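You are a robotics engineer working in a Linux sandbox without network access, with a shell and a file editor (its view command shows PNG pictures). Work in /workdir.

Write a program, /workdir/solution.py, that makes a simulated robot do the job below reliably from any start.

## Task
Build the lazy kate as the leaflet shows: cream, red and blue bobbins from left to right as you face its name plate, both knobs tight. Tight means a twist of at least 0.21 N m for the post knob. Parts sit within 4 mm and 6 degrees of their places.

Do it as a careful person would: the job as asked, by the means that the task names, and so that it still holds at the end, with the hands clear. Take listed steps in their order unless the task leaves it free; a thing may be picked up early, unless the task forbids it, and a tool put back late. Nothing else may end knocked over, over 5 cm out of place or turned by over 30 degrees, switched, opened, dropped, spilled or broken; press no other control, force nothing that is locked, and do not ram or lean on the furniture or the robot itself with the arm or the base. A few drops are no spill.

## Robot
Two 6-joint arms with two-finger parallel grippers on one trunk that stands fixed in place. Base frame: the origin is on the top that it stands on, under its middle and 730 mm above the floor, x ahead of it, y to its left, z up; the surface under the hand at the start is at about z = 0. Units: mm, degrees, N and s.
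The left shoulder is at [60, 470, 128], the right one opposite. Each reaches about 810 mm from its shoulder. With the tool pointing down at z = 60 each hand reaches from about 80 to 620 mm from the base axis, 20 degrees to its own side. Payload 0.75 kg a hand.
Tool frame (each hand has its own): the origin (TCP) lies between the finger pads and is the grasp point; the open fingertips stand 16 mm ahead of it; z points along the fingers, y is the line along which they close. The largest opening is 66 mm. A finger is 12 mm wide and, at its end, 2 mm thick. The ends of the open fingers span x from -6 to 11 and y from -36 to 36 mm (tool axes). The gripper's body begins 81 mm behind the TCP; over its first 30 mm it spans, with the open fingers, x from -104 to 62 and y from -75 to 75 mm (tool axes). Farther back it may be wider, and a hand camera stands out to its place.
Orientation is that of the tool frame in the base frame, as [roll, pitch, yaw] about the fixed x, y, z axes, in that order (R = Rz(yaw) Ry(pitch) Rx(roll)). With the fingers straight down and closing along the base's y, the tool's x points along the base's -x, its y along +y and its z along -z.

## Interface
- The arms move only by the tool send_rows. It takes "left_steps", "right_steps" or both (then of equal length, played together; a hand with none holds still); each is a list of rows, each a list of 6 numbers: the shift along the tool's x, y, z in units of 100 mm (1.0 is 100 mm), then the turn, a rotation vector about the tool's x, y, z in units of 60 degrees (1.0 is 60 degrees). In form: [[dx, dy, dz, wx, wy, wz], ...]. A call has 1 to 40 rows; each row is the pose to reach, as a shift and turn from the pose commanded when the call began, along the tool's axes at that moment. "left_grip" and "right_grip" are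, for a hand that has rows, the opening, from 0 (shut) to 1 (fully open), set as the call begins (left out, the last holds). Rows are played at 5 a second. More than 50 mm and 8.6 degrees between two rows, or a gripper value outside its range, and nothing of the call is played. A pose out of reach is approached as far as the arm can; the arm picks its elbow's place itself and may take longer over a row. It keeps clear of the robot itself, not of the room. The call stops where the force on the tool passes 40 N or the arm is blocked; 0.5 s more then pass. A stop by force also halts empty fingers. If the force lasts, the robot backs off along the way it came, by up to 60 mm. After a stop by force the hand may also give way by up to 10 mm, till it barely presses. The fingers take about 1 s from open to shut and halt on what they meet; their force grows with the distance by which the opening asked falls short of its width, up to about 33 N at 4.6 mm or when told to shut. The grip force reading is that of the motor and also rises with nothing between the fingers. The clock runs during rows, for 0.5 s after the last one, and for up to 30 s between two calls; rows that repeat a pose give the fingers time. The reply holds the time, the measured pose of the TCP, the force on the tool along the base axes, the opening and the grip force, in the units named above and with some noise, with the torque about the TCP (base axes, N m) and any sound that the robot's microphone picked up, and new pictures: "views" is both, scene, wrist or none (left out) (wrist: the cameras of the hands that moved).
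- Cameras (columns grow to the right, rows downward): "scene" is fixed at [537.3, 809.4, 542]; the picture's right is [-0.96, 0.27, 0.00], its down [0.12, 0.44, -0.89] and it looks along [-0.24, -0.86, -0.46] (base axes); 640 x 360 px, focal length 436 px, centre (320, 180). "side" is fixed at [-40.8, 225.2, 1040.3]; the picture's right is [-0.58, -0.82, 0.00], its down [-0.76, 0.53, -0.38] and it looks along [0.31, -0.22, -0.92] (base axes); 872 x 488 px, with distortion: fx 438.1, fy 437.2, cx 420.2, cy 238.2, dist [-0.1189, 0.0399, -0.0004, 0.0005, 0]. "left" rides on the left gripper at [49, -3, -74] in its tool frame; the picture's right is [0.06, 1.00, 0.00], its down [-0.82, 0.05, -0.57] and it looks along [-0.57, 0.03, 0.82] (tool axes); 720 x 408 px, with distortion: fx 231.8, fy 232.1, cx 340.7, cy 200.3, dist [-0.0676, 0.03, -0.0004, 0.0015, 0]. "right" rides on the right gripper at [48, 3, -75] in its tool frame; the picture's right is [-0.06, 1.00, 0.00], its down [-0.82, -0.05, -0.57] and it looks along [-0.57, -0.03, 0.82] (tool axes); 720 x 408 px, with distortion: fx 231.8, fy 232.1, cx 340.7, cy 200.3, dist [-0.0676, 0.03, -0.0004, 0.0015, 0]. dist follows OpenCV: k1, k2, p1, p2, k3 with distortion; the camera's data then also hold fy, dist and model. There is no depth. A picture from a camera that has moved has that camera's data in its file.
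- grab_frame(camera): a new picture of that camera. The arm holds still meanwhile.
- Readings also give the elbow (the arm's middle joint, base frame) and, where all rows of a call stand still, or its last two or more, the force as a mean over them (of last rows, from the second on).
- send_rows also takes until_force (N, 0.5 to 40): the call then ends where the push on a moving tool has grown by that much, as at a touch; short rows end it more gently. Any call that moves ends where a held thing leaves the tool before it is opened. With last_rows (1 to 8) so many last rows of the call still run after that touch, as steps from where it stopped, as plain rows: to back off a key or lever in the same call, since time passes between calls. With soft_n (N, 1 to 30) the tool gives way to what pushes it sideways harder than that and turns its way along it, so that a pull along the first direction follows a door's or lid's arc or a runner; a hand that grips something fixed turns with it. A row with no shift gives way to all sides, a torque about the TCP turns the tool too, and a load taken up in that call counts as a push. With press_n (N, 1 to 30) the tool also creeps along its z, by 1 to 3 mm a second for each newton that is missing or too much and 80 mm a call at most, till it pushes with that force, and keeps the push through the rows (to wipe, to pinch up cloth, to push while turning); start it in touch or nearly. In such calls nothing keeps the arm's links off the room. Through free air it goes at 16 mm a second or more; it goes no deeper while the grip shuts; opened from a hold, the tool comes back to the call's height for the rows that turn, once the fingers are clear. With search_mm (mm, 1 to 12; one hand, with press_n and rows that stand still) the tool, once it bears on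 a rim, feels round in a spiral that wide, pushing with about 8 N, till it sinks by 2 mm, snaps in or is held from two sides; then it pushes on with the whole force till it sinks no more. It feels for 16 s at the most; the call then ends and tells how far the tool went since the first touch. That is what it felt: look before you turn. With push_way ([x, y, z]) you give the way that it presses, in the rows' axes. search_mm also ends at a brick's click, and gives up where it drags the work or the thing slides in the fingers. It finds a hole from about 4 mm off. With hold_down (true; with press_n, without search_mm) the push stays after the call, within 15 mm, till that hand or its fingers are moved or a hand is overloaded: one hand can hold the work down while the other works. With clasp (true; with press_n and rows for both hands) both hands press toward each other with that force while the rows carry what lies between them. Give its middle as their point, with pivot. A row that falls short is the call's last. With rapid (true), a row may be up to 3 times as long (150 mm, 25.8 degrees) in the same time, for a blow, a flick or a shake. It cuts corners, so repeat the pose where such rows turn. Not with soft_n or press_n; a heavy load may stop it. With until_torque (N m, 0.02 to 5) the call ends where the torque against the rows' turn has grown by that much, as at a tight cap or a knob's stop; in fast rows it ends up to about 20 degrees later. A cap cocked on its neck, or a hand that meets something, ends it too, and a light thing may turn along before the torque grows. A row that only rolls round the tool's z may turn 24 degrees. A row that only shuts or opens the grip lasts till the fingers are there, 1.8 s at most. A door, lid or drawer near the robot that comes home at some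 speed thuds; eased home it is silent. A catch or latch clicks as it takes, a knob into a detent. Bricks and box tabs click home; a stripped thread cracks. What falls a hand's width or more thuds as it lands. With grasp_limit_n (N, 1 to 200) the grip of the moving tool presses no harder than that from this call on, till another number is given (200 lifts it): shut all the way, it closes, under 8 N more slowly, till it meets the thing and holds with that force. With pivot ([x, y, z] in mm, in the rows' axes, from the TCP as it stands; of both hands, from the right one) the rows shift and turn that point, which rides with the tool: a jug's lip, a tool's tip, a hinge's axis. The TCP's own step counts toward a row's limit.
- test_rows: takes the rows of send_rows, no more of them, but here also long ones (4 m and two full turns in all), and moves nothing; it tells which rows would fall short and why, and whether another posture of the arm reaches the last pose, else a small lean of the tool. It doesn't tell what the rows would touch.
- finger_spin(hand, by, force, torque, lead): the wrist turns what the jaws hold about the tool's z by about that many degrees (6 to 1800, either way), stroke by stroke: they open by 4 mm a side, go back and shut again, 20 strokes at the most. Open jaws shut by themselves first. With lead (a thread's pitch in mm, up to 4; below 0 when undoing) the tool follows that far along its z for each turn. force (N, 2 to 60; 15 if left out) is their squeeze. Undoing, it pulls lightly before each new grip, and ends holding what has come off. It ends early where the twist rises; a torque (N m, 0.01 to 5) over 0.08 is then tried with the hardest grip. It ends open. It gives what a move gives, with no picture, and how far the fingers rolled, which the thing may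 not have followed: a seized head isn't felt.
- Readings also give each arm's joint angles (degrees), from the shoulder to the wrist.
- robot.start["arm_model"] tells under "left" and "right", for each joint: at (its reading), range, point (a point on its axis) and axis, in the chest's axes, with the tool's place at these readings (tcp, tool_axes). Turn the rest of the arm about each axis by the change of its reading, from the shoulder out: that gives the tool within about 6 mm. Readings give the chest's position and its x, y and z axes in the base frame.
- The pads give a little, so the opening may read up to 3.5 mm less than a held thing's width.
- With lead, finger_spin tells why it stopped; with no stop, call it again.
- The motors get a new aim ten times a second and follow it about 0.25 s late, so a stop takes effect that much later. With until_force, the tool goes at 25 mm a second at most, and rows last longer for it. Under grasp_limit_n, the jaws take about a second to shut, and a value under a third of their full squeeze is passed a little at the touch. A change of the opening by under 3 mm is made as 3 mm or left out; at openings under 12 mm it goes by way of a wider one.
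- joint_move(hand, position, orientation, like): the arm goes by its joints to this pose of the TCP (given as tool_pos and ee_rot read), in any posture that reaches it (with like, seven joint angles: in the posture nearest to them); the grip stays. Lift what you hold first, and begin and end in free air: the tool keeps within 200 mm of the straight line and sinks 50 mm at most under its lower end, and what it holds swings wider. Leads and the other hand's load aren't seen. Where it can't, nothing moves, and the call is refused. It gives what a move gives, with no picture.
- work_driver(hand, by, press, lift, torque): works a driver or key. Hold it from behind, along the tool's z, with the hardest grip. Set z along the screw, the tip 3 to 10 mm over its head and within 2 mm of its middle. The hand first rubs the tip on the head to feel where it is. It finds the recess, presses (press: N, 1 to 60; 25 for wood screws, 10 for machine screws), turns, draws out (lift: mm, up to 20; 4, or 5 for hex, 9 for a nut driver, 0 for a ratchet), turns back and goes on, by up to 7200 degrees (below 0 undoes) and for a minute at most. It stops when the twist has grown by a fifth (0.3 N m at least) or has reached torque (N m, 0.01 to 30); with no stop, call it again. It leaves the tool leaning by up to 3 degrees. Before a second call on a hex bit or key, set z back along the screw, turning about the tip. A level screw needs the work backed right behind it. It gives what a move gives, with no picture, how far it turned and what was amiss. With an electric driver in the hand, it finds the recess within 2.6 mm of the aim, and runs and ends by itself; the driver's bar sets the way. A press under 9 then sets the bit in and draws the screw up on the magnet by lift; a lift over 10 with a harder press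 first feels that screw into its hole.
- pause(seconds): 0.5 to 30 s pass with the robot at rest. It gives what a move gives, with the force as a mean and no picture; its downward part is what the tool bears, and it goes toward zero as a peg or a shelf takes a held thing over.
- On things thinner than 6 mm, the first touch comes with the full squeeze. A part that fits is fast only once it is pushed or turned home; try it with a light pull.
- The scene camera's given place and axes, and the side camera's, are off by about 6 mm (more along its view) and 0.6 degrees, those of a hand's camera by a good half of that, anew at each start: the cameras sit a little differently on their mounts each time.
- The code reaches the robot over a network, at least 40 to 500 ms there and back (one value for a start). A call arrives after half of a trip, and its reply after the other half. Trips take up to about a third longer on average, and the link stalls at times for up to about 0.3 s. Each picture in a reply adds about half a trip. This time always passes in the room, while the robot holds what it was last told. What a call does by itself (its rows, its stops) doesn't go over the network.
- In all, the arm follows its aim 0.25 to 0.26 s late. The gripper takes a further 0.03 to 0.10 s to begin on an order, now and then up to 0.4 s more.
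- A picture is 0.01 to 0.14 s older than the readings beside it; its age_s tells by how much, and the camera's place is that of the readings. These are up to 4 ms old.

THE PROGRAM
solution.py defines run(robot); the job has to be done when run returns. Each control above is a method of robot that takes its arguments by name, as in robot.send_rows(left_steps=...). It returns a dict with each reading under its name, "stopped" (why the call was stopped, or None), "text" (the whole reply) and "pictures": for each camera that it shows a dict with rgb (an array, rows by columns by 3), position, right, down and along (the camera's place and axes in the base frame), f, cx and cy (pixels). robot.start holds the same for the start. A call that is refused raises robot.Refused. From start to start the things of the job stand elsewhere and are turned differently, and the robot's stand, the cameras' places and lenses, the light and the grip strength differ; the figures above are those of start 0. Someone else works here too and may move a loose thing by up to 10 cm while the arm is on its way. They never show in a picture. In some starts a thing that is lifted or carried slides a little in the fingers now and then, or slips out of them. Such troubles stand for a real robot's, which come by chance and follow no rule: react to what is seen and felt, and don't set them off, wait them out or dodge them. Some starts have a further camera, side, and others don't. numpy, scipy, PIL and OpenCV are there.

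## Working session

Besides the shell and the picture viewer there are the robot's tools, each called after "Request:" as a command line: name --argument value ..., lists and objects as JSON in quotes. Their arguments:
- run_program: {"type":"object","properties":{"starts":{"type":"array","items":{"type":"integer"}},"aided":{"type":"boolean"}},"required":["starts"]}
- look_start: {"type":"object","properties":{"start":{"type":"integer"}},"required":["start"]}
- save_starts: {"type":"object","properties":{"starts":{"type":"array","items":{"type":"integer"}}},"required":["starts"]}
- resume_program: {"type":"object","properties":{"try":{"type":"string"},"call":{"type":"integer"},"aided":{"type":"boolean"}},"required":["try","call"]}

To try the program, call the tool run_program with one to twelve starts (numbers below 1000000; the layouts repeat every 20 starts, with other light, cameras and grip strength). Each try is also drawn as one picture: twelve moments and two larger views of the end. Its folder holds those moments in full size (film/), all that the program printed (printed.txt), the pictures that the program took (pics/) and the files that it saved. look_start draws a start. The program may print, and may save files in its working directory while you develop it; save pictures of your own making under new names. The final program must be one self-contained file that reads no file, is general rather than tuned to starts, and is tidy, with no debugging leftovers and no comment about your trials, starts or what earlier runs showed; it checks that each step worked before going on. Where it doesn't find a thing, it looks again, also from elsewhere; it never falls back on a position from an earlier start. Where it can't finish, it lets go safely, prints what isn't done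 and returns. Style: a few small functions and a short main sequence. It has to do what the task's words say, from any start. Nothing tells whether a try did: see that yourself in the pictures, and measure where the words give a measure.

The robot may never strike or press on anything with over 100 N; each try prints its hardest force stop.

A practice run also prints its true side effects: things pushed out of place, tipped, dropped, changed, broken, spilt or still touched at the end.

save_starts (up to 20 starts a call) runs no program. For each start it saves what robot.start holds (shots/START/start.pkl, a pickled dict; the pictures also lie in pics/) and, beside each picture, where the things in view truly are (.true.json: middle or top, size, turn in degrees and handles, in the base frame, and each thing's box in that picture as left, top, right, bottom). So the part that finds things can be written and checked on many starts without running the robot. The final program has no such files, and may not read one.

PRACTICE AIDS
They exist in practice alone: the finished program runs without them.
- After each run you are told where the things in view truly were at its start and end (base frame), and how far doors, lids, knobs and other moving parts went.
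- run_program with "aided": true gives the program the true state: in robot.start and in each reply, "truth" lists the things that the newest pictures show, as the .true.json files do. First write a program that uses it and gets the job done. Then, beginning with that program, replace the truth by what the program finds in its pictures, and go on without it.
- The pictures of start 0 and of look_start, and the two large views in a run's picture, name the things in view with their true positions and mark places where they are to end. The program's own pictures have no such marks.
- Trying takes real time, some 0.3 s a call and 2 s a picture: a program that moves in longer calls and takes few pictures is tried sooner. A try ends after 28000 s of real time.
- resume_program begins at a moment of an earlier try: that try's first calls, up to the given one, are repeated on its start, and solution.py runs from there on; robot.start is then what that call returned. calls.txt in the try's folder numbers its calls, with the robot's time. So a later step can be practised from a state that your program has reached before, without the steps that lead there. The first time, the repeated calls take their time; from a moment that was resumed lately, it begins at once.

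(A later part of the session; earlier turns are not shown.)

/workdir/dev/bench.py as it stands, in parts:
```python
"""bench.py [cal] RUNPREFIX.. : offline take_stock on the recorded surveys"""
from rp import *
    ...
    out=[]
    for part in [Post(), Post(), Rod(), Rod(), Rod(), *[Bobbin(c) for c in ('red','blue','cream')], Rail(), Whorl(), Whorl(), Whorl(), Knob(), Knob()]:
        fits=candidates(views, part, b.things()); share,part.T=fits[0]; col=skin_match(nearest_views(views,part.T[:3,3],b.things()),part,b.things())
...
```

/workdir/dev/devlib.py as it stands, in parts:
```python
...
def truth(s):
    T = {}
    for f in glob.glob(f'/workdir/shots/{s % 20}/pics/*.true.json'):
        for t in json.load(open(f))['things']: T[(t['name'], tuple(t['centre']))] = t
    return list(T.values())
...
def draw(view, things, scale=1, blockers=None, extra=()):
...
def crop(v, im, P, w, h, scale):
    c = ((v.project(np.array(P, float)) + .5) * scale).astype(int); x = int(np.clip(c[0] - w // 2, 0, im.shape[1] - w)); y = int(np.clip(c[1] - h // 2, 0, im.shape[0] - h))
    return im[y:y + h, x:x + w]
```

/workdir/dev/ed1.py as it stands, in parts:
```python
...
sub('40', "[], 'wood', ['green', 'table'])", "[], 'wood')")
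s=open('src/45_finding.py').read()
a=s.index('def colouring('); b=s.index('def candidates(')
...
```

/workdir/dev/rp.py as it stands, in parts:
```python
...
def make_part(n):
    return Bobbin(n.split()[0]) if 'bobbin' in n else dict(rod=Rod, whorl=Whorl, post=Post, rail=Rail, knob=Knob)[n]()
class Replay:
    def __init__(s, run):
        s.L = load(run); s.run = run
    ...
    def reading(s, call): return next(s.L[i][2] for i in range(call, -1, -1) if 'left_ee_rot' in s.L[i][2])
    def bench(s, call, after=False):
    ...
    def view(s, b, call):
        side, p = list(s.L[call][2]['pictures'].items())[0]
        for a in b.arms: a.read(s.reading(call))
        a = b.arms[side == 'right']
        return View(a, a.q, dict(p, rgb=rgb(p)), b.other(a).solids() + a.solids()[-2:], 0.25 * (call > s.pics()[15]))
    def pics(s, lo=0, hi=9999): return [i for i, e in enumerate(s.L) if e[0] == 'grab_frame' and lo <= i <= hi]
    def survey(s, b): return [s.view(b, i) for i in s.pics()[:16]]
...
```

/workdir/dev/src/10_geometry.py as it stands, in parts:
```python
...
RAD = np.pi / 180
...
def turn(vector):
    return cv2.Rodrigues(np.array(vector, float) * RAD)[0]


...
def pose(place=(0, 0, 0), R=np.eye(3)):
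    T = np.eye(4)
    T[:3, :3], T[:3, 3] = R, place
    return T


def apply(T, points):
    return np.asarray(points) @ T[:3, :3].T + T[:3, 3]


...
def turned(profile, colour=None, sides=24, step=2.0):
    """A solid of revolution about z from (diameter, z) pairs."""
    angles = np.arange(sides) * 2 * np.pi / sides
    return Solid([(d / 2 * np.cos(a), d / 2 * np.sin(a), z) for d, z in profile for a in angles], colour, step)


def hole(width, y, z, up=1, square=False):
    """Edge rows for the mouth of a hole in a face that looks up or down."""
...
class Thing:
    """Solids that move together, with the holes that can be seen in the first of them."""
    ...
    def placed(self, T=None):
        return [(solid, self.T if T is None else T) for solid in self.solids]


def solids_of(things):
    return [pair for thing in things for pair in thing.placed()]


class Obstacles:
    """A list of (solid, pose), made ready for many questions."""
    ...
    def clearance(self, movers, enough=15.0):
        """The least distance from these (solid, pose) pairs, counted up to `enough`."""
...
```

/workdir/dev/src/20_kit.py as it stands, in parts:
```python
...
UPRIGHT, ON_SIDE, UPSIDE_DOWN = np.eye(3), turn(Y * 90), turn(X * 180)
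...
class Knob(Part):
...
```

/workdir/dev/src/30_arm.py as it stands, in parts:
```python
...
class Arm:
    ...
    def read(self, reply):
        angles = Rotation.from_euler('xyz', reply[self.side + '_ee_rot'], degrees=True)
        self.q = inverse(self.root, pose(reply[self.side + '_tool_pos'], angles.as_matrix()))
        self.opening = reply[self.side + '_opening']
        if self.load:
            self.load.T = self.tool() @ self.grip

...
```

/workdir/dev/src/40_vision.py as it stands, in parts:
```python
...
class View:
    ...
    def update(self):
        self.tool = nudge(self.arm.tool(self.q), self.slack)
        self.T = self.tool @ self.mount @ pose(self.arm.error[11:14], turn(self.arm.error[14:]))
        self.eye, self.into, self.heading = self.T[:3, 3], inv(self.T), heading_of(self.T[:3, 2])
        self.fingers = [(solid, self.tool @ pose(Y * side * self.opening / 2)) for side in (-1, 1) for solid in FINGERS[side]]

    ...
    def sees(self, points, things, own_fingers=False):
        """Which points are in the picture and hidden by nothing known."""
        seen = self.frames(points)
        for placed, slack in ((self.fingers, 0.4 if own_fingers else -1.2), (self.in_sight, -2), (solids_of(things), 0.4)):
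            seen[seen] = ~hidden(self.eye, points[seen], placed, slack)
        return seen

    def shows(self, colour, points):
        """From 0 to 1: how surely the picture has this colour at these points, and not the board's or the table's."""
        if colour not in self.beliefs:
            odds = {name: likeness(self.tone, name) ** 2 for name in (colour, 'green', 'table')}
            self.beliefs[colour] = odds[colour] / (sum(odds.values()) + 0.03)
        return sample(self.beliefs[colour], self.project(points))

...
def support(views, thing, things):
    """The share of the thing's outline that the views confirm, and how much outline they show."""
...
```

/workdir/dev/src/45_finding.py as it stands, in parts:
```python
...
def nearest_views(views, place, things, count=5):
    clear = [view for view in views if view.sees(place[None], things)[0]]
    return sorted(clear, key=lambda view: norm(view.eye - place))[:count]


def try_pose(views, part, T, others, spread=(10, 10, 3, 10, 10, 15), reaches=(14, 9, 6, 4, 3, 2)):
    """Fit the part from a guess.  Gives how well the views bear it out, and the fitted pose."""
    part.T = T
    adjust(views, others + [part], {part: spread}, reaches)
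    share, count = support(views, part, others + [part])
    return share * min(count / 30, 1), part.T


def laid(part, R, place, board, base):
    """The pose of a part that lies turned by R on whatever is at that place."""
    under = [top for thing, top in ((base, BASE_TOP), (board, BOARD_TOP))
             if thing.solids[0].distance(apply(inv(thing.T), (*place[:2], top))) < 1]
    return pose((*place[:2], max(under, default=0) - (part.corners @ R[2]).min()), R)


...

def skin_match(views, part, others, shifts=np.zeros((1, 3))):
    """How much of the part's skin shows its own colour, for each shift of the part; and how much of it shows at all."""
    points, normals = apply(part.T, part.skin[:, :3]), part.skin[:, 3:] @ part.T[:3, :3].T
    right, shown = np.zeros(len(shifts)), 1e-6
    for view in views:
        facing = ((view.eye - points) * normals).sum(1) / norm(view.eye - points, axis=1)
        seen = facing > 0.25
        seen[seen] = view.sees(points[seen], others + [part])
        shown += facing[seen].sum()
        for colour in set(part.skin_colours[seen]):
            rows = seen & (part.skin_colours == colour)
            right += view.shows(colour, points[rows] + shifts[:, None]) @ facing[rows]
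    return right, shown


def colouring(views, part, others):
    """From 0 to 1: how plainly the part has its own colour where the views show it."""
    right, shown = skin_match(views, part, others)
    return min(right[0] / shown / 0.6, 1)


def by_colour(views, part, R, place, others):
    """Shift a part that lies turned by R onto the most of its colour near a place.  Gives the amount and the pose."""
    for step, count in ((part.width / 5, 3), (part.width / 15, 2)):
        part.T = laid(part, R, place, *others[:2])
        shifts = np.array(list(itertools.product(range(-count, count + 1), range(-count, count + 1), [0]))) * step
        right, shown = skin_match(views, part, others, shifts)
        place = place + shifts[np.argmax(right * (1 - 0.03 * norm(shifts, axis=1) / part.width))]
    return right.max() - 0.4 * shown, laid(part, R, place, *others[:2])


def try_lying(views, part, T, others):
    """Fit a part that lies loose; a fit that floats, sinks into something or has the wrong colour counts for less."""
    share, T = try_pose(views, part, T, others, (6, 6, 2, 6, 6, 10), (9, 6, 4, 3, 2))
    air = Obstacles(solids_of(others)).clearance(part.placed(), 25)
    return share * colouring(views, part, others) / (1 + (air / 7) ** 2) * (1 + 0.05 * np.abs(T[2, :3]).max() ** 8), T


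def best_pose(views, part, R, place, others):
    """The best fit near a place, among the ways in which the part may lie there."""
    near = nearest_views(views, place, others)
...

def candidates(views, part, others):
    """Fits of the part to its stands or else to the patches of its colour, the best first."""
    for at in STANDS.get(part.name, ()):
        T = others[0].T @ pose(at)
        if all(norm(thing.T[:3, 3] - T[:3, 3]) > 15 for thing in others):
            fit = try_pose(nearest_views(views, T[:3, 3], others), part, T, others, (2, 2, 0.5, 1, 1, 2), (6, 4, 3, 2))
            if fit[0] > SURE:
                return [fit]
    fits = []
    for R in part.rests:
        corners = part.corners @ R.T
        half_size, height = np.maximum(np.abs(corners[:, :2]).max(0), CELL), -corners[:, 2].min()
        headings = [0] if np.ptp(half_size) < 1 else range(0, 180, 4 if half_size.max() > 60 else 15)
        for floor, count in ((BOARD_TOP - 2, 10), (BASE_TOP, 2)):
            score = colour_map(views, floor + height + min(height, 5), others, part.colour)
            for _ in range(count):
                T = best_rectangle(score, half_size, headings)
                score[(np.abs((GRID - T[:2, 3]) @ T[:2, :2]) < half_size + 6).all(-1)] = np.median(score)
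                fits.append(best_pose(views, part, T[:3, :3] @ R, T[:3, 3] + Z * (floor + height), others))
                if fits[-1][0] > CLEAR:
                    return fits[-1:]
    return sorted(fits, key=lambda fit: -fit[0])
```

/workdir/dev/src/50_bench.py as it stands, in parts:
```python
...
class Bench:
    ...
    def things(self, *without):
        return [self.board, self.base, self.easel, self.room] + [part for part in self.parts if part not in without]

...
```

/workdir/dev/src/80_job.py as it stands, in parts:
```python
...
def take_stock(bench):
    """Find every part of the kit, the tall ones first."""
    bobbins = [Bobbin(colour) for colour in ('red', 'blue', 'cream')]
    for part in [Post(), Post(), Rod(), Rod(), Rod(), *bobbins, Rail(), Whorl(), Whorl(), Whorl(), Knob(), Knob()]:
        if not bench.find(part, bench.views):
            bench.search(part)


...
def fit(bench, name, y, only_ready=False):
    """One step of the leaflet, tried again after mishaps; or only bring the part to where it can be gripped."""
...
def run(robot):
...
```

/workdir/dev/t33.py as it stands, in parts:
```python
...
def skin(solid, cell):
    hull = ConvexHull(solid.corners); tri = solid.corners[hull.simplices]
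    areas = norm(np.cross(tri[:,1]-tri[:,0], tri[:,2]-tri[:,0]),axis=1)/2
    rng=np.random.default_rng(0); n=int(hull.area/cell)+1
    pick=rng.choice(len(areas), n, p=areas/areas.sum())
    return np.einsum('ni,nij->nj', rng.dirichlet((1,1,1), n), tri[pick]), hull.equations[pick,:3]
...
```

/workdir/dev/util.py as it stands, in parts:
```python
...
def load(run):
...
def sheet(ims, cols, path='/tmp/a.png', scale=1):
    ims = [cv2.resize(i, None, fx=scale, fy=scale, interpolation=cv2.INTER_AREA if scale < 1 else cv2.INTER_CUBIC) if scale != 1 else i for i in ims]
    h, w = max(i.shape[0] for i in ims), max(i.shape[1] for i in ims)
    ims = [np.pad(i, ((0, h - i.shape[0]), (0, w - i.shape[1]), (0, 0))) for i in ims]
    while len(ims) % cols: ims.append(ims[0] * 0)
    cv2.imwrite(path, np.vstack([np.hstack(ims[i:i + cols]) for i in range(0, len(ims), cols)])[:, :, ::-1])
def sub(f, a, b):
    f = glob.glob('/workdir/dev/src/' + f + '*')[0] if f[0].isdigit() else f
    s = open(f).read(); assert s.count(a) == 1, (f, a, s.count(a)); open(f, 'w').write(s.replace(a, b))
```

```bash
cd /workdir/dev; export OMP_NUM_THREADS=1; cat > t35.py <<'E'
from rp import *
def case(run, name, at, ims):
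    R=Replay(run); b=R.bench(R.pics()[15]+1, True); views=R.survey(b)
    tt=truth(int(run.split('start')[1])); shift=b.base.T[:3,3]*(1,1,0)-np.array(next(t for t in tt if t['name']=='lazy kate base')['centre'])*(1,1,0)
    at=np.array(at,float)+shift
    b.parts=[p for p in b.parts if norm((p.T[:3,3]-at)[:2])>20 and p.name!=name]
    part=make_part(name); others=b.things(); near=nearest_views(views, at, others)
    R0=UPRIGHT if name!='rail' else turn(Z*1)
    g=[by_colour(near, part, R0@turn(lean), at, others) for lean in [0*X,*part.leans]]
    order=[0]+list(np.argsort([-x[0] for x in g]))[:7]
    print(run,name,at.round(), [(round(norm(v.eye-at)), round(np.arcsin((v.eye-at)[2]/norm(v.eye-at))/RAD)) for v in near])
    res=[]
    for k in order:
        s,T=try_lying(near,part,g[k][1],others); r,sh=skin_match(near,part,others); sup=support(near,part,others+[part])
        print('  ',k,round(g[k][0],1), g[k][1][:3,2].round(2),'->',round(s,2),'sup',round(sup[0],2),sup[1],'col',round(r[0]/sh,2),round(r[0]-0.4*sh,1),T[:3,3].round(1),T[:3,2].round(2)); res.append((s,T))
    part.T=max(res,key=lambda f:f[0])[1]; sc=4 if name=='knob' else 2
    ims+= [crop(v, draw(v,[part],sc,others+[part]), at, 280,240,sc) for v in (near*5)[:5]]
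ims=[]
case('020_start100','knob',(310,-174,18),ims); case('020_start100','knob',(222,297,18),ims)
case('020_start112','knob',(157,325,11),ims); case('016_start86','knob',(196,358,18),ims)
case('020_start106','blue bobbin',(364,486,55),ims); case('016_start64','rail',(491,249,16),ims)
sheet(ims,5)
E
python3 t35.py
```

```text
020_start100 knob [ 314. -173.   18.] [(306, 85), (323, 71), (336, 70), (352, 72), (404, 51)]
   0 119.1 [0. 0. 1.] -> 0.62 sup 0.59 198 col 0.76 119.7 [ 314.9 -173.2   17.4] [0.06 0.01 1.  ]
   0 119.1 [0. 0. 1.] -> 0.61 sup 0.59 194 col 0.76 119.1 [ 315.  -173.4   17.1] [0.05 0.03 1.  ]
   25 115.4 [ 0. -0. -1.] -> 0.62 sup 0.65 191 col 0.79 123.3 [ 315.5 -173.2   21.3] [-0.08 -0.03 -1.  ]
   7 108.5 [-0.5   0.    0.87] -> 0.48 sup 0.47 190 col 0.75 110.9 [ 318.5 -173.2   20.5] [-0.38  0.04  0.92]
   8 106.7 [-0.35 -0.35  0.87] -> 0.48 sup 0.47 189 col 0.74 112.4 [ 317.3 -171.    19.8] [-0.25 -0.27  0.93]
   6 104.3 [-0.35  0.35  0.87] -> 0.45 sup 0.45 195 col 0.72 101.5 [ 318.  -175.3   21.5] [-0.32  0.31  0.9 ]
   1 102.0 [ 0.   -0.5   0.87] -> 0.52 sup 0.51 195 col 0.72 108.7 [ 316.2 -170.5   20. ] [-0.09 -0.36  0.93]
   2 100.2 [ 0.35 -0.35  0.87] -> 0.52 sup 0.5 197 col 0.72 104.4 [ 313.6 -171.3   20.5] [ 0.29 -0.29  0.91]
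020_start100 knob [226. 298.  18.] [(350, 68), (369, 53)]
   0 54.5 [0. 0. 1.] -> 0.55 sup 0.53 79 col 0.8 54.1 [223.7 297.   17.5] [0.03 0.05 1.  ]
   6 56.2 [-0.35  0.35  0.87] -> 0.43 sup 0.43 75 col 0.83 52.9 [226.7 293.3  20. ] [-0.21  0.49  0.85]
   25 55.7 [ 0. -0. -1.] -> 0.6 sup 0.57 71 col 0.82 54.9 [224.2 294.9  18.3] [-0.07 -0.01 -1.  ]
   5 55.6 [0.   0.5  0.87] -> 0.5 sup 0.49 72 col 0.84 54.8 [223.7 293.3  19.5] [0.05 0.49 0.87]
   0 54.5 [0. 0. 1.] -> 0.55 sup 0.53 78 col 0.8 54.2 [223.7 297.   17.5] [0.04 0.05 1.  ]
   7 52.0 [-0.5   0.    0.87] -> 0.32 sup 0.31 73 col 0.77 50.0 [229.1 297.8  20.8] [-0.42  0.07  0.9 ]
   4 49.6 [0.35 0.35 0.87] -> 0.47 sup 0.46 71 col 0.81 51.9 [222.3 294.4  20. ] [0.26 0.38 0.89]
   3 48.4 [ 0.5  -0.    0.87] -> 0.44 sup 0.44 72 col 0.76 48.4 [222.2 297.3  20.1] [0.49 0.01 0.87]
020_start112 knob [168. 326.  11.] [(354, 71), (365, 56), (419, 53), (570, 32), (896, 20)]
   0 16.8 [0. 0. 1.] -> 0.14 sup 0.26 109 col 0.47 20.7 [178.6 318.9   8.3] [ 0.01 -0.02  1.  ]
   20 43.9 [0.71 0.71 0.  ] -> 0.12 sup 0.3 92 col 0.56 44.7 [177.9 318.9  11.8] [ 0.7   0.72 -0.01]
   6 42.3 [-0.35  0.35  0.87] -> 0.39 sup 0.41 123 col 0.56 45.0 [166.1 325.   12. ] [-0.41  0.36  0.84]
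   14 41.4 [-0.61  0.61  0.5 ] -> 0.3 sup 0.33 127 col 0.55 40.6 [167.9 324.1  13.1] [-0.63  0.49  0.6 ]
   21 40.9 [0. 1. 0.] -> 0.15 sup 0.28 104 col 0.52 35.2 [178.3 317.1  13. ] [0.13 0.99 0.02]
   13 39.3 [0.   0.87 0.5 ] -> 0.13 sup 0.26 108 col 0.48 23.0 [179.2 328.   12.7] [-0.07  0.85  0.53]
   18 35.7 [ 0.71 -0.71  0.  ] -> 0.21 sup 0.26 123 col 0.51 33.8 [167.3 326.2  13. ] [ 0.65 -0.76 -0.  ]
   17 35.7 [ 0. -1.  0.] -> 0.12 sup 0.25 107 col 0.49 24.7 [180.  328.2  13.5] [-0.   -1.    0.01]
016_start86 knob [200. 358.  18.] [(337, 78), (339, 60), (428, 50), (604, 31), (926, 18)]
   0 85.7 [0. 0. 1.] -> 0.63 sup 0.6 128 col 0.67 85.3 [200.1 358.1  17.5] [0.02 0.01 1.  ]
   0 85.7 [0. 0. 1.] -> 0.63 sup 0.6 127 col 0.67 85.1 [200.1 358.   17.5] [0.03 0.01 1.  ]
   3 72.5 [ 0.5  -0.    0.87] -> 0.45 sup 0.47 121 col 0.62 69.7 [197.2 357.4  17.9] [ 0.47 -0.02  0.88]
   2 69.7 [ 0.35 -0.35  0.87] -> 0.48 sup 0.5 133 col 0.62 71.1 [199.  359.1  18.4] [ 0.29 -0.39  0.87]
   5 67.8 [0.   0.5  0.87] -> 0.5 sup 0.5 110 col 0.65 65.9 [200.3 353.1  19.1] [0.02 0.49 0.87]
   7 67.6 [-0.5   0.    0.87] -> 0.42 sup 0.41 128 col 0.64 73.8 [203.  358.1  20.3] [-0.45 -0.05  0.89]
   6 67.6 [-0.35  0.35  0.87] -> 0.47 sup 0.46 115 col 0.64 64.8 [202.7 354.3  19.7] [-0.23  0.43  0.87]
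   4 66.8 [0.35 0.35 0.87] -> 0.48 sup 0.47 123 col 0.64 66.0 [197.7 355.6  19.3] [0.32 0.3  0.9 ]
020_start106 blue bobbin [368. 485.  55.] [(291, 70), (329, 61), (502, 37), (504, 35), (721, 22)]
   0 -27.3 [0. 0. 1.] -> 0.02 sup 0.1 193 col 0.3 -41.0 [379.5 519.9  46. ] [ 0.05 -0.05  1.  ]
   0 -27.3 [0. 0. 1.] -> 0.02 sup 0.1 197 col 0.3 -40.8 [379.6 520.3  46. ] [ 0.05 -0.05  1.  ]
016_start64 rail [495. 245.  16.] [(353, 62), (372, 47), (425, 46), (455, 49), (457, 45)]
   0 1184.0 [0. 0. 1.] -> 0.77 sup 0.73 737 col 0.78 1178.5 [497.9 243.6  15.8] [-0.  0.  1.]
   3 1207.8 [0.34 0.01 0.94] -> 0.76 sup 0.79 621 col 0.9 985.9 [500.2 243.9  20. ] [0.57 0.01 0.82]
   0 1184.0 [0. 0. 1.] -> 0.77 sup 0.73 739 col 0.78 1178.5 [497.9 243.6  15.8] [-0.  0.  1.]
   1 1130.9 [-0.64 -0.01  0.77] -> 0.36 sup 0.37 730 col 0.78 1108.4 [501.5 244.2  22. ] [-0.74 -0.02  0.67]
   2 1092.9 [-0.34 -0.01  0.94] -> 0.77 sup 0.73 736 col 0.78 1174.5 [497.6 243.7  16.2] [-0.  0.  1.]
   4 958.9 [0.64 0.01 0.77] -> 0.78 sup 0.79 624 col 0.9 979.5 [499.8 244.1  20.5] [0.57 0.01 0.82]
   5 922.2 [1.   0.02 0.  ] -> 0.55 sup 0.55 380 col 0.89 835.4 [496.6 243.6  22.5] [0.85 0.01 0.53]
```

View /tmp/a.png

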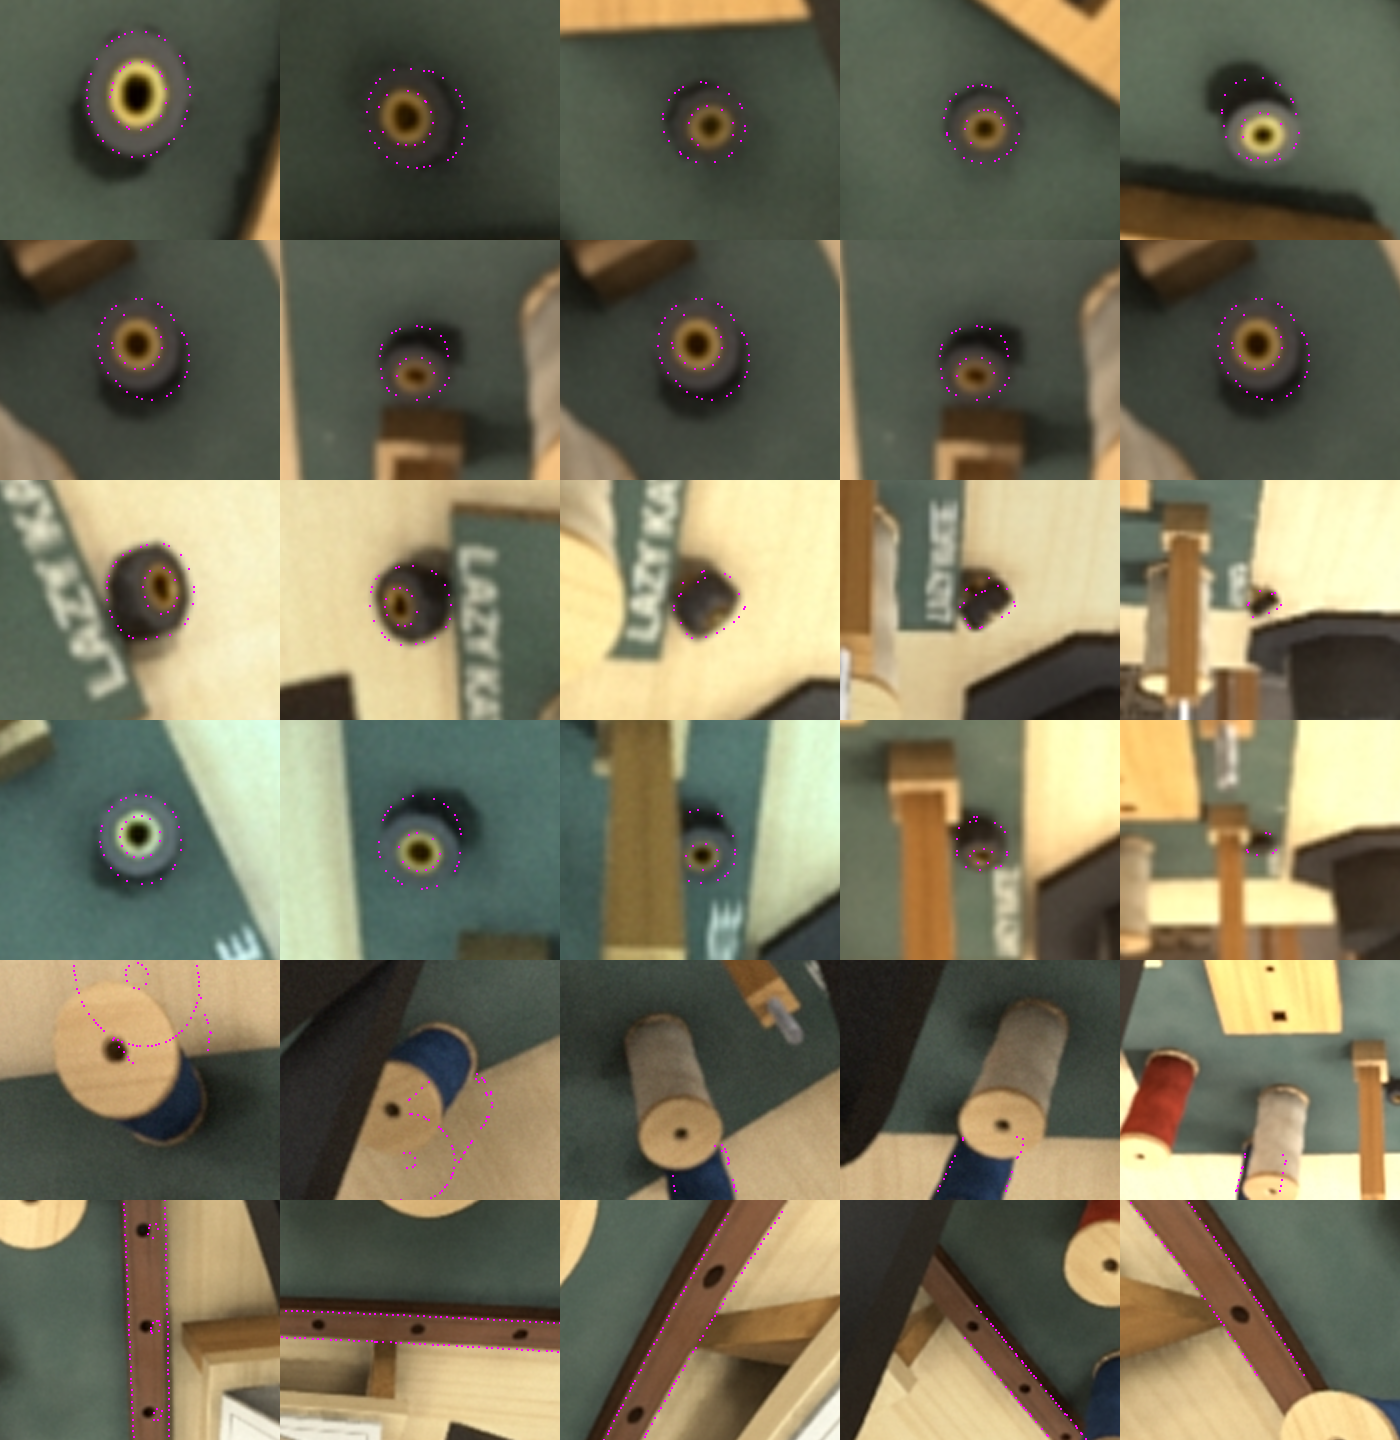

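```bash
cd /workdir/dev; export OMP_NUM_THREADS=1; cat > t36.py <<'E'
# collect close knob views
from rp import *
import os
cases=[]
runs=sorted(os.path.basename(r) for r in glob.glob('/workdir/runs/0*') if os.path.basename(r)[:3] in ('016','020'))
for run in runs:
    tr=[l.split() for l in open('/workdir/runs/%s/trace.txt'%run)]; cur=None; n={}
    R=None
    for l in tr:
        if len(l)<3: continue
        c=int(l[0]); k=l[2]
        if k=='PLAN': cur=l[3]; act=l[4]
        kind=None
        if k=='confirm' and l[3]=='knob': kind='confirm'
        elif k=='closer' and l[3]=='knob' and float(l[4])>0.45: kind='closer'
        elif cur=='knob' and k=='measure': kind='hand' if act=='pick_up' else 'stage'
        elif cur=='knob' and k=='regrip': kind='regrip'
        elif cur=='knob' and k=='seated': kind='seated'
        if kind:
            n[kind]=n.get(kind,0)+1
            if kind=='regrip' and n[kind]%6: continue
            cases.append((run,c,kind,float(l[3] if kind in('hand','stage','regrip','seated') else l[4])))
pickle.dump(cases,open('/tmp/kcases.pkl','wb'))
import collections; print(collections.Counter(c[2] for c in cases))
E
python3 t36.py; cat > kn.py <<'E'
from rp import *
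cases=pickle.load(open('/tmp/kcases.pkl','rb')); RR={}
def load_case(case):
    run,c,kind,sh=case; R=RR.setdefault(run, None) or Replay(run); RR[run]=R; b=R.bench(c)
    calls=R.pics(0,c)[-(2 if kind in('hand','closer','seated') else 1):]
    views=[R.view(b,k) for k in calls]
    for a in b.arms: a.read(R.reading(c))
    knobs=[p for p in b.parts if p.name=='knob']
    if kind=='closer': knob=knobs[-1]
    elif kind in('hand','stage'): knob=next(a.load for a in b.arms if a.load)
    else: knob=min(knobs,key=lambda p:min(norm(p.T[:3,3]-v.eye) for v in views))
    return b,views,knob
E
cat > t37.py <<'E'
from kn import *
def model(top,ch,low,ring,collar=14.5,d=27,h=9):
    k=Knob(); prof=[(low,-3),(d,-3+(d-low)/2+1e-3),(d,h-ch-1e-3),(top,h)]
    Thing.__init__(k,'knob',[turned(prof,'black'),turned([(collar,-9),(collar,-3)],'brass',16)],[hole(ring,0,h),hole(14.7,0,-3,-1)]); return k
M={'old':(27,0,27,13.5),'a':(24,1.5,24,13.5),'b':(23,2,23,13.5),'c':(24,1.5,27,13.5),'d':(24,1.5,24,14.2),'e':(24,1.5,24,13.5,14.5,26.2),'f':(22,2,22,13.5)}
M={k:model(*v) for k,v in M.items()}
res={}
sel=[c for c in cases if c[3]>0.4 and not (c[0].endswith('118') and c[1]>572)][::4]
for case in sel:
    b,views,knob=load_case(case); others=b.things(knob)
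    for name,m in M.items():
        for v in views: v.slack=np.zeros(6); v.update()
        s,T=try_pose(views,m,knob.T,others,(2,2,2,3,3,3),(5,3,2,2)); res.setdefault((case[2],name),[]).append((s,T[2,3]-knob.T[2,3]))
for kind in ('confirm','closer','hand','stage','regrip','seated'):
    print(kind,len(res[(kind,'old')]),' '.join('%s %.2f(%.2f) dz%.1f'%(n,np.mean([r[0] for r in res[(kind,n)]]),np.min([r[0] for r in res[(kind,n)]]),np.mean([r[1] for r in res[(kind,n)]])) for n in M))
E
time python3 t37.py
```

```text
Counter({'hand': 106, 'confirm': 57, 'seated': 33, 'closer': 22, 'regrip': 17, 'stage': 16})
confirm 11 old 0.72(0.57) dz-0.4 a 0.70(0.62) dz0.7 b 0.68(0.58) dz0.8 c 0.70(0.63) dz0.4 d 0.65(0.60) dz0.7 e 0.65(0.59) dz0.9 f 0.68(0.63) dz1.0
closer 8 old 0.63(0.56) dz-0.1 a 0.62(0.50) dz0.8 b 0.59(0.44) dz1.0 c 0.61(0.47) dz0.6 d 0.59(0.50) dz0.6 e 0.57(0.44) dz1.4 f 0.58(0.43) dz1.0
hand 25 old 0.72(0.64) dz-0.0 a 0.58(0.43) dz0.8 b 0.52(0.34) dz1.0 c 0.65(0.50) dz0.8 d 0.53(0.42) dz0.7 e 0.48(0.31) dz0.8 f 0.51(0.36) dz1.0
stage 4 old 0.78(0.74) dz0.1 a 0.69(0.54) dz1.2 b 0.66(0.51) dz1.6 c 0.77(0.75) dz0.9 d 0.60(0.54) dz1.3 e 0.64(0.57) dz2.2 f 0.65(0.49) dz1.7
regrip 2 old 0.67(0.63) dz-0.1 a 0.63(0.56) dz2.2 b 0.60(0.55) dz2.9 c 0.64(0.58) dz1.8 d 0.56(0.49) dz2.3 e 0.61(0.52) dz3.6 f 0.61(0.55) dz2.9
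seated 7 old 0.73(0.66) dz-0.2 a 0.69(0.63) dz1.1 b 0.67(0.60) dz1.3 c 0.70(0.64) dz0.8 d 0.63(0.58) dz0.8 e 0.64(0.58) dz2.3 f 0.66(0.57) dz1.3
real	0m44.959s
user	0m44.653s
sys	0m0.272s
```

```bash
cd /workdir/dev; export OMP_NUM_THREADS=1; cat > t38.py <<'E'
from kn import *
def colshare(views,part,others):
    out=[]
    keep=part.skin, part.skin_colours
    r,s=skin_match(views,part,others); out.append(r[0]/s)
    for m in (keep[1]=='black', (keep[1]=='brass')&(abs(keep[0][:,5])<0.5)):
        part.skin,part.skin_colours=keep[0][m],keep[1][m]; r,s=skin_match(views,part,others); out+=[r[0]/s, s]
    part.skin,part.skin_colours=keep
    return np.array(out)
sel=[c for c in cases if c[3]>0.4 and c[2] in ('closer','confirm','hand','stage')]
sel=[c for i,c in enumerate(sel) if c[2]=='closer' or i%5==0 or (c[0][-3:] in('118','t93') and i%2==0)]
for case in sorted(sel,key=lambda c:c[2]):
    b,views,knob=load_case(case); others=b.things(knob); T0=knob.T; out=[]
    flip=T0@pose(Z*(6 if case[2] in('hand','stage') else 0),UPSIDE_DOWN)
    for T in (T0,flip):
        for v in views: v.slack=np.zeros(6); v.update()
        s,T=try_pose(views,knob,T,others,(3,3,2,4,4,3),(7,5,3,2)); out.append((s,colshare(views,knob,others)))
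    print(case[0][9:],case[1],case[2],'z%.1f'%T0[2,2],'slopes',[round(np.arcsin(abs((v.eye-T0[:3,3])@T0[:3,2])/norm(v.eye-T0[:3,3]))/RAD) for v in views],'d',[round(norm(v.eye-T0[:3,3])) for v in views],*['| %.2f %.2f col%.2f/%.0f'%(s,c[0],c[3],c[4]) for s,c in out])
E
time python3 t38.py
```

```text
51 44 closer z1.0 slopes [70, 71] d [150, 150] | 0.66 0.88 col0.00/0 | 0.49 0.85 col0.96/5
58 105 closer z1.0 slopes [49, 50] d [148, 239] | 0.73 0.71 col0.00/0 | 0.64 0.67 col0.73/11
59 55 closer z1.0 slopes [50, 52] d [197, 247] | 0.67 0.82 col0.00/0 | 0.61 0.82 col0.95/11
64 48 closer z0.1 slopes [27, 34] d [146, 147] | 0.60 0.64 col0.93/15 | 0.30 0.40 col0.00/0
64 604 closer z0.0 slopes [21, 38] d [146, 140] | 0.55 0.66 col0.88/14 | 0.30 0.43 col0.53/2
77 54 closer z1.0 slopes [48, 51] d [154, 314] | 0.70 0.70 col0.00/0 | 0.60 0.69 col0.94/12
81 55 closer z1.0 slopes [70, 68] d [149, 236] | 0.58 0.80 col0.00/0 | 0.48 0.82 col0.62/5
81 64 closer z0.1 slopes [38, 19] d [149, 187] | 0.75 0.75 col0.95/3 | 0.47 0.82 col0.86/16
86 52 closer z1.0 slopes [48, 67] d [152, 310] | 0.63 0.78 col0.00/0 | 0.36 0.70 col0.53/8
93 50 closer z-1.0 slopes [71, 73] d [146, 143] | 0.63 0.78 col0.86/2 | 0.58 0.74 col0.00/0
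100 49 closer z1.0 slopes [70, 71] d [150, 193] | 0.63 0.86 col0.00/0 | 0.51 0.86 col0.96/5
100 54 closer z1.0 slopes [49, 70] d [191, 240] | 0.62 0.75 col0.00/0 | 0.57 0.74 col0.78/8
104 49 closer z0.0 slopes [35, 16] d [150, 309] | 0.62 0.64 col0.92/16 | 0.30 0.43 col0.59/4
105 43 closer z1.0 slopes [69, 69] d [147, 151] | 0.64 0.86 col0.00/0 | 0.52 0.85 col0.96/4
106 52 closer z1.0 slopes [49, 70] d [158, 197] | 0.74 0.83 col0.00/0 | 0.60 0.81 col0.96/8
106 57 closer z1.0 slopes [71, 70] d [240, 309] | 0.59 0.75 col0.00/0 | 0.58 0.80 col0.80/4
108 47 closer z1.0 slopes [72, 71] d [145, 143] | 0.67 0.89 col0.00/0 | 0.52 0.85 col0.95/5
108 487 closer z1.0 slopes [70, 69] d [186, 306] | 0.60 0.79 col0.00/0 | 0.53 0.78 col0.66/5
114 46 closer z1.0 slopes [69, 70] d [154, 153] | 0.66 0.87 col0.00/0 | 0.56 0.85 col0.97/4
114 51 closer z0.9 slopes [39, 31] d [149, 146] | 0.64 0.77 col0.05/2 | 0.31 0.59 col0.43/14
117 43 closer z1.0 slopes [48, 50] d [154, 244] | 0.68 0.71 col0.00/0 | 0.61 0.70 col0.94/11
118 63 closer z1.0 slopes [52, 51] d [143, 233] | 0.65 0.67 col0.00/0 | 0.38 0.60 col0.43/10
51 514 confirm z1.0 slopes [71] d [158] | 0.78 0.88 col0.00/0 | 0.56 0.87 col0.97/2
64 492 confirm z1.0 slopes [74] d [156] | 0.71 0.91 col0.00/0 | 0.57 0.89 col0.97/2
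64 608 confirm z-0.0 slopes [8] d [166] | 0.52 0.91 col0.94/6 | 0.31 0.55 col0.50/8
77 670 confirm z0.0 slopes [19] d [160] | 0.62 0.82 col0.68/6 | 0.29 0.64 col0.55/9
89 526 confirm z1.0 slopes [41] d [142] | 0.64 0.89 col0.00/0 | 0.23 0.71 col0.38/6
93 472 confirm z1.0 slopes [71] d [154] | 0.65 0.84 col0.00/0 | 0.54 0.84 col0.97/2
93 560 confirm z-1.0 slopes [70] d [150] | 0.68 0.82 col0.95/2 | 0.63 0.76 col0.00/0
93 578 confirm z-0.0 slopes [15] d [147] | 0.58 0.90 col0.93/9 | 0.32 0.73 col0.34/7
93 596 confirm z0.0 slopes [23] d [152] | 0.76 0.83 col0.94/5 | 0.25 0.54 col0.40/9
93 614 confirm z1.0 slopes [71] d [154] | 0.72 0.87 col0.00/0 | 0.63 0.81 col0.36/2
100 522 confirm z1.0 slopes [55] d [151] | 0.72 0.84 col0.00/0 | 0.53 0.83 col0.91/5
103 559 confirm z1.0 slopes [72] d [162] | 0.75 0.87 col0.00/0 | 0.59 0.86 col0.95/2
104 505 confirm z1.0 slopes [73] d [166] | 0.77 0.91 col0.00/0 | 0.62 0.88 col0.97/2
104 617 confirm z0.0 slopes [22] d [160] | 0.72 0.73 col0.95/5 | 0.24 0.53 col0.30/9
108 467 confirm z1.0 slopes [74] d [155] | 0.76 0.89 col0.00/0 | 0.60 0.88 col0.97/1
108 577 confirm z1.0 slopes [73] d [153] | 0.72 0.89 col0.00/0 | 0.59 0.86 col0.96/2
118 453 confirm z1.0 slopes [75] d [150] | 0.51 0.85 col0.00/0 | 0.49 0.82 col0.96/1
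118 464 confirm z1.0 slopes [77] d [157] | 0.69 0.79 col0.00/0 | 0.53 0.77 col0.00/0
118 614 confirm z0.0 slopes [20] d [162] | 0.63 0.70 col0.02/5 | 0.62 0.82 col0.93/9
55 471 hand z1.0 slopes [22, 62] d [211, 96] | 0.78 0.86 col0.77/4 | 0.51 0.79 col0.75/7
55 570 hand z1.0 slopes [57, 28] d [89, 220] | 0.73 0.79 col0.93/1 | 0.53 0.72 col0.72/8
58 581 hand z1.0 slopes [56, 10] d [99, 190] | 0.84 0.87 col0.83/1 | 0.62 0.81 col0.91/5
58 679 hand z1.0 slopes [24, 59] d [216, 107] | 0.59 0.77 col0.76/2 | 0.44 0.71 col0.80/8
59 511 hand z1.0 slopes [61, 27] d [103, 233] | 0.66 0.72 col0.86/4 | 0.50 0.66 col0.62/7
77 701 hand z1.0 slopes [59, 27] d [101, 237] | 0.72 0.82 col0.90/4 | 0.52 0.77 col0.76/8
81 490 hand z1.0 slopes [60, 26] d [99, 231] | 0.69 0.80 col0.90/4 | 0.52 0.74 col0.73/8
81 593 hand z1.0 slopes [57, 27] d [96, 226] | 0.66 0.75 col0.90/1 | 0.53 0.70 col0.75/7
87 518 hand z1.0 slopes [3, 57] d [192, 94] | 0.78 0.86 col0.82/4 | 0.57 0.81 col0.95/5
87 605 hand z1.0 slopes [22, 57] d [214, 99] | 0.69 0.79 col0.93/1 | 0.51 0.72 col0.75/6
87 638 hand z1.0 slopes [54, 10] d [99, 177] | 0.74 0.81 col0.93/2 | 0.56 0.74 col0.66/6
89 566 hand z1.0 slopes [62, 27] d [96, 228] | 0.68 0.83 col0.94/2 | 0.55 0.73 col0.67/7
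93 487 hand z1.0 slopes [62, 12] d [94, 182] | 0.77 0.87 col0.82/4 | 0.54 0.80 col0.79/6
93 491 hand z1.0 slopes [62, 12] d [94, 180] | 0.75 0.87 col0.79/4 | 0.54 0.79 col0.71/6
93 630 hand z1.0 slopes [59, 28] d [90, 219] | 0.66 0.80 col0.00/0 | 0.48 0.75 col0.81/6
100 556 hand z1.0 slopes [60, 28] d [98, 231] | 0.63 0.74 col0.94/1 | 0.47 0.69 col0.81/7
104 649 hand z1.0 slopes [62, 28] d [100, 232] | 0.64 0.74 col0.88/1 | 0.45 0.69 col0.82/7
106 542 hand z1.0 slopes [4, 60] d [194, 99] | 0.79 0.89 col0.81/5 | 0.57 0.85 col0.95/4
106 644 hand z1.0 slopes [58, 28] d [105, 223] | 0.67 0.77 col0.95/1 | 0.49 0.73 col0.83/7
114 635 hand z1.0 slopes [59, 28] d [97, 225] | 0.71 0.80 col0.94/1 | 0.52 0.73 col0.79/8
118 491 hand z1.0 slopes [4, 62] d [192, 91] | 0.78 0.86 col0.83/6 | 0.53 0.79 col0.84/5
118 502 hand z1.0 slopes [62, 11] d [90, 195] | 0.78 0.85 col0.81/5 | 0.55 0.78 col0.86/5
118 644 hand z1.0 slopes [27, 52] d [205, 106] | 0.57 0.55 col0.57/2 | 0.58 0.62 col0.92/9
118 656 hand z1.0 slopes [63, 7] d [108, 177] | 0.55 0.64 col0.60/7 | 0.70 0.75 col0.87/10
118 670 hand z1.0 slopes [64, 11] d [107, 180] | 0.53 0.60 col0.61/6 | 0.70 0.70 col0.87/4
118 683 hand z1.0 slopes [5, 54] d [176, 105] | 0.54 0.66 col0.56/7 | 0.60 0.77 col0.88/13
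118 689 hand z1.0 slopes [61, 6] d [107, 178] | 0.57 0.66 col0.62/7 | 0.71 0.76 col0.84/10
118 697 hand z1.0 slopes [6, 62] d [173, 108] | 0.55 0.62 col0.58/7 | 0.70 0.70 col0.88/6
118 706 hand z1.0 slopes [63, 13] d [107, 180] | 0.52 0.56 col0.63/4 | 0.67 0.67 col0.78/4
114 600 stage z1.0 slopes [88] d [102] | 0.78 0.86 col0.00/0 | 0.44 0.83 col0.00/0
118 473 stage z1.0 slopes [81] d [102] | 0.71 0.79 col0.00/0 | 0.51 0.77 col0.00/0
118 587 stage z0.1 slopes [72] d [97] | 0.52 0.81 col0.91/1 | 0.64 0.82 col0.00/0
118 604 stage z0.1 slopes [24] d [99] | 0.45 0.53 col0.64/8 | 0.65 0.57 col0.68/4
118 624 stage z1.0 slopes [19] d [105] | 0.49 0.75 col0.95/5 | 0.60 0.73 col0.93/9
real	1m7.123s
user	1m5.944s
sys	0m0.346s
```

```bash
cd /workdir/dev; export OMP_NUM_THREADS=1; cat > ed2.py <<'E'
from util import sub
s=open('src/45_finding.py').read()
a=s.index('def skin_match('); b=s.index('def candidates(')
s=s[:a]+'''def skin_match(views, part, others, shifts=np.zeros((1, 3))):
    """The area in the pictures where the part's skin has its own colour, for each shift of the part; and its whole area."""
    points, normals = apply(part.T, part.skin[:, :3]), part.skin[:, 3:] @ part.T[:3, :3].T
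    right, whole = np.zeros(len(shifts)), 1e-12
    for view in views:
        distance = norm(view.eye - points, axis=1)
        facing = ((view.eye - points) * normals).sum(1) / distance
        seen, area = facing > 0.25, facing / distance ** 2
        seen[seen] = view.sees(points[seen], others + [part])
        whole += area[seen].sum()
        for colour in set(part.skin_colours[seen]):
            rows = seen & (part.skin_colours == colour)
            right += view.shows(colour, points[rows] + shifts[:, None]) @ area[rows]
    return right, whole


def colouring(views, part, others):
    """From 0 to 1: how plainly the part has its own colour where the views show it."""
    right, whole = skin_match(views, part, others)
    return min(right[0] / whole / 0.55, 1)


def by_colour(views, part, R, place, others):
    """Shift a part that lies turned by R onto the most of its colour near a place.  Gives the amount and the pose."""
    for step, count in ((part.width / 5, 3), (part.width / 15, 2)):
        part.T = laid(part, R, place, *others[:2])
        shifts = np.array(list(itertools.product(range(-count, count + 1), range(-count, count + 1), [0]))) * step
        right, whole = skin_match(views, part, others, shifts)
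        place = place + shifts[np.argmax(right * (1 - 0.05 * norm(shifts, axis=1) / part.width))]
    return right.max() - 0.4 * whole, laid(part, R, place, *others[:2])


def try_lying(views, part, T, others):
    """Fit a part that lies loose; a fit that floats, sinks into something or has the wrong colour counts for less.

    Gives the fit's worth, the area that it accounts for, and the pose.
    """
    share, T = try_pose(views, part, T, others, (6, 6, 2, 6, 6, 10), (9, 6, 4, 3, 2))
    air = Obstacles(solids_of(others)).clearance(part.placed(), 25)
    flatness = np.abs(T[2, :3]).max() ** 8
    return share * colouring(views, part, others) / (1 + (air / 7) ** 2) * (1 + 0.05 * flatness), skin_match(views, part, others)[0][0], T


def best_pose(views, part, R, place, others):
    """The best fit near a place, among the ways in which the part may lie there."""
    near = nearest_views(views, place, others)
    flat, *leaning = [by_colour(near, part, R @ turn(lean), place, others) for lean in [0 * X, *part.leans]]
    likeliest = [T for _, T in [flat, *sorted(leaning, key=lambda guess: -guess[0])[:6]]]
    fits = [try_lying(near, part, T, others) for T in [laid(part, R, place, *others[:2]), *likeliest]]
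    most = max(area for _, area, _ in fits) + 1e-12
    return max(((worth * area / most, T) for worth, area, T in fits), key=lambda fit: fit[0])


'''+s[b:]
open('src/45_finding.py','w').write(s)
sub('80', "('red', 'blue', 'cream')", "('red', 'cream', 'blue')")
sub('bench.py', "('red','blue','cream')", "('red','cream','blue')")
E
python3 ed2.py; (python3 bench.py 020 012_start4 012_start5 > /tmp/b1.txt 2>&1 &) ; python3 bench.py 016 012_start6 012_start7 > /tmp/b2.txt 2>&1; sleep 30; cat /tmp/b1.txt /tmp/b2.txt
```

```text
Still running in the background as job /tmp/bash_jobs.1000/26d55c2d9566 (pid 6978).
```

```bash
sleep 20; cat /tmp/b1.txt /tmp/b2.txt | sed -E 's#/[01]\.[0-9][0-9]##g'
```

```text
020100 46s re0.77 cr0.71 bl0.59 ra0.91 wh0.85 wh0.83 wh0.88(0.93) kn0.62 kn0.56(-1.00)
020102 19s re0.78 cr0.78 bl0.65 ra0.94 wh0.85 wh0.92 wh0.81 kn0.78 kn0.79
020103 35s re0.69 cr0.70 bl0.62 ra0.95 wh0.92 wh0.85 wh0.84(0.91) kn0.81 kn0.65
020104 34s re0.75 cr0.73 bl0.57 ra0.84 wh0.85 wh0.97 wh0.84 kn0.69 kn0.49(0.02)
020105 27s re0.72 cr0.70 bl0.66 ra0.93 wh0.75 wh0.90 wh0.92 kn0.65 kn0.65
020106 50s re0.64 cr0.76 bl0.69 ra0.82(0.77) wh0.79 wh0.86 wh0.77(0.88) kn0.63 kn0.53
020108 46s re0.81 cr0.75 bl0.65 ra0.89(0.98) wh0.86 wh0.88 wh0.94 kn0.65 kn0.64
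020112 33s re0.69 cr0.62 bl0.65 ra0.89 wh0.86 wh0.82 wh0.85(0.89) kn0.68 kn0.42(0.84)
020114 44s re0.76 cr0.68 bl0.62 ra0.93 wh0.89 wh0.93 wh0.88 kn0.64(0.91) kn0.62
020116 31s re0.66 cr0.55 bl0.65 ra0.94 wh0.82 wh0.87 wh0.80(0.96) kn0.75 kn0.63
020117 28s re0.80 cr0.78 bl0.65 ra0.86 wh0.81 wh0.86 wh0.94 kn0.76 kn0.55
020118 44s re0.66 cr0.55 bl0.60 ra0.96 wh0.78 wh0.82(0.90) wh0.83(0.91) kn0.72 kn0.59
01244 47s re0.70 cr0.70 bl0.62 ra0.70 wh0.84 wh0.97 wh0.75 kn0.62 kn0.45(0.04)
01248 37s re0.77 cr0.68 bl0.62 ra0.88(0.98) wh0.97 wh0.88 wh0.86 kn0.69 kn0.63
01250 44s re0.81 cr0.74 bl0.59 ERR5 ra0.97 wh0.80 wh0.82 wh0.91 ERR5 kn0.61 ERR6 kn0.56
01643 23s re0.72 cr0.72 bl0.63 ra0.94 wh0.85 wh0.94 wh0.77(0.91) kn0.68 kn0.79
01651 26s re0.72 cr0.70 bl0.65 ra0.91 wh0.88 wh0.96 wh0.86(0.93) kn0.75 kn0.52
01655 22s re0.70 cr0.70 bl0.63 ra0.97 wh0.89 wh0.85 wh0.87(0.96) kn0.74 kn0.73
01658 48s re0.65 cr0.50 bl0.55 ra0.95 wh0.75 wh0.84(0.91) wh0.78(0.91) kn0.65 kn0.62
01659 40s re0.68 cr0.63 bl0.53 ra0.88 wh0.84 wh0.89 wh0.88 kn0.69 kn0.55
01664 35s re0.69 cr0.75 bl0.62 ra0.80 wh0.84 wh0.94 wh0.81 kn0.66 kn0.55(0.02)
01677 39s re0.81 cr0.64 bl0.64 ra0.85 wh0.84 wh0.80 wh0.91 kn0.76 kn0.56
01681 48s re0.61 cr0.70 bl0.67(-0.02) ERR7 ra0.86 wh0.87 ERR7 wh0.81 ERR5 wh0.89 kn0.58 kn0.63
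01686 34s re0.64 cr0.80 bl0.68 ra0.80(0.77) wh0.80 wh0.92 wh0.81(0.89) kn0.66 kn0.18(-0.03) ERR363
01687 29s re0.67 cr0.54 bl0.46 ra0.97 wh0.82 wh0.85 wh0.91(0.95) kn0.80 kn0.67
01689 15s re0.73 cr0.72 bl0.67 ra0.87(0.96) wh0.83 wh0.83 wh0.83(0.86) kn0.74 kn0.74
01693 35s re0.75 cr0.66 bl0.60 ra0.96 wh0.89 wh0.85 wh0.84 kn0.71 kn0.59(-1.00)
01260 22s re0.80 cr0.75 bl0.60 ra0.90 wh0.86 wh0.87 wh0.96(0.94) kn0.80 kn0.71
01261 28s re0.62 cr0.78 bl0.74(-0.01) ERR6 ra0.83 wh0.87 ERR5 wh0.81 wh0.88 kn0.69 kn0.74
01266 37s re0.66 cr0.77 bl0.63 ra0.82(0.77) wh0.80 wh0.83 wh0.77(0.90) kn0.69 kn0.58
01267 23s re0.81 cr0.68 bl0.57 ra0.99 wh0.82 wh0.85 wh0.91(0.95) kn0.77 kn0.68
01269 16s re0.75 cr0.82 bl0.70 ra0.88(0.96) wh0.82 wh0.90 wh0.83(0.86) kn0.76 kn0.76
01273 23s re0.78 cr0.69 bl0.65 ra0.97 wh0.88 wh0.88 wh0.93 kn0.76 kn0.71(-0.99)
```

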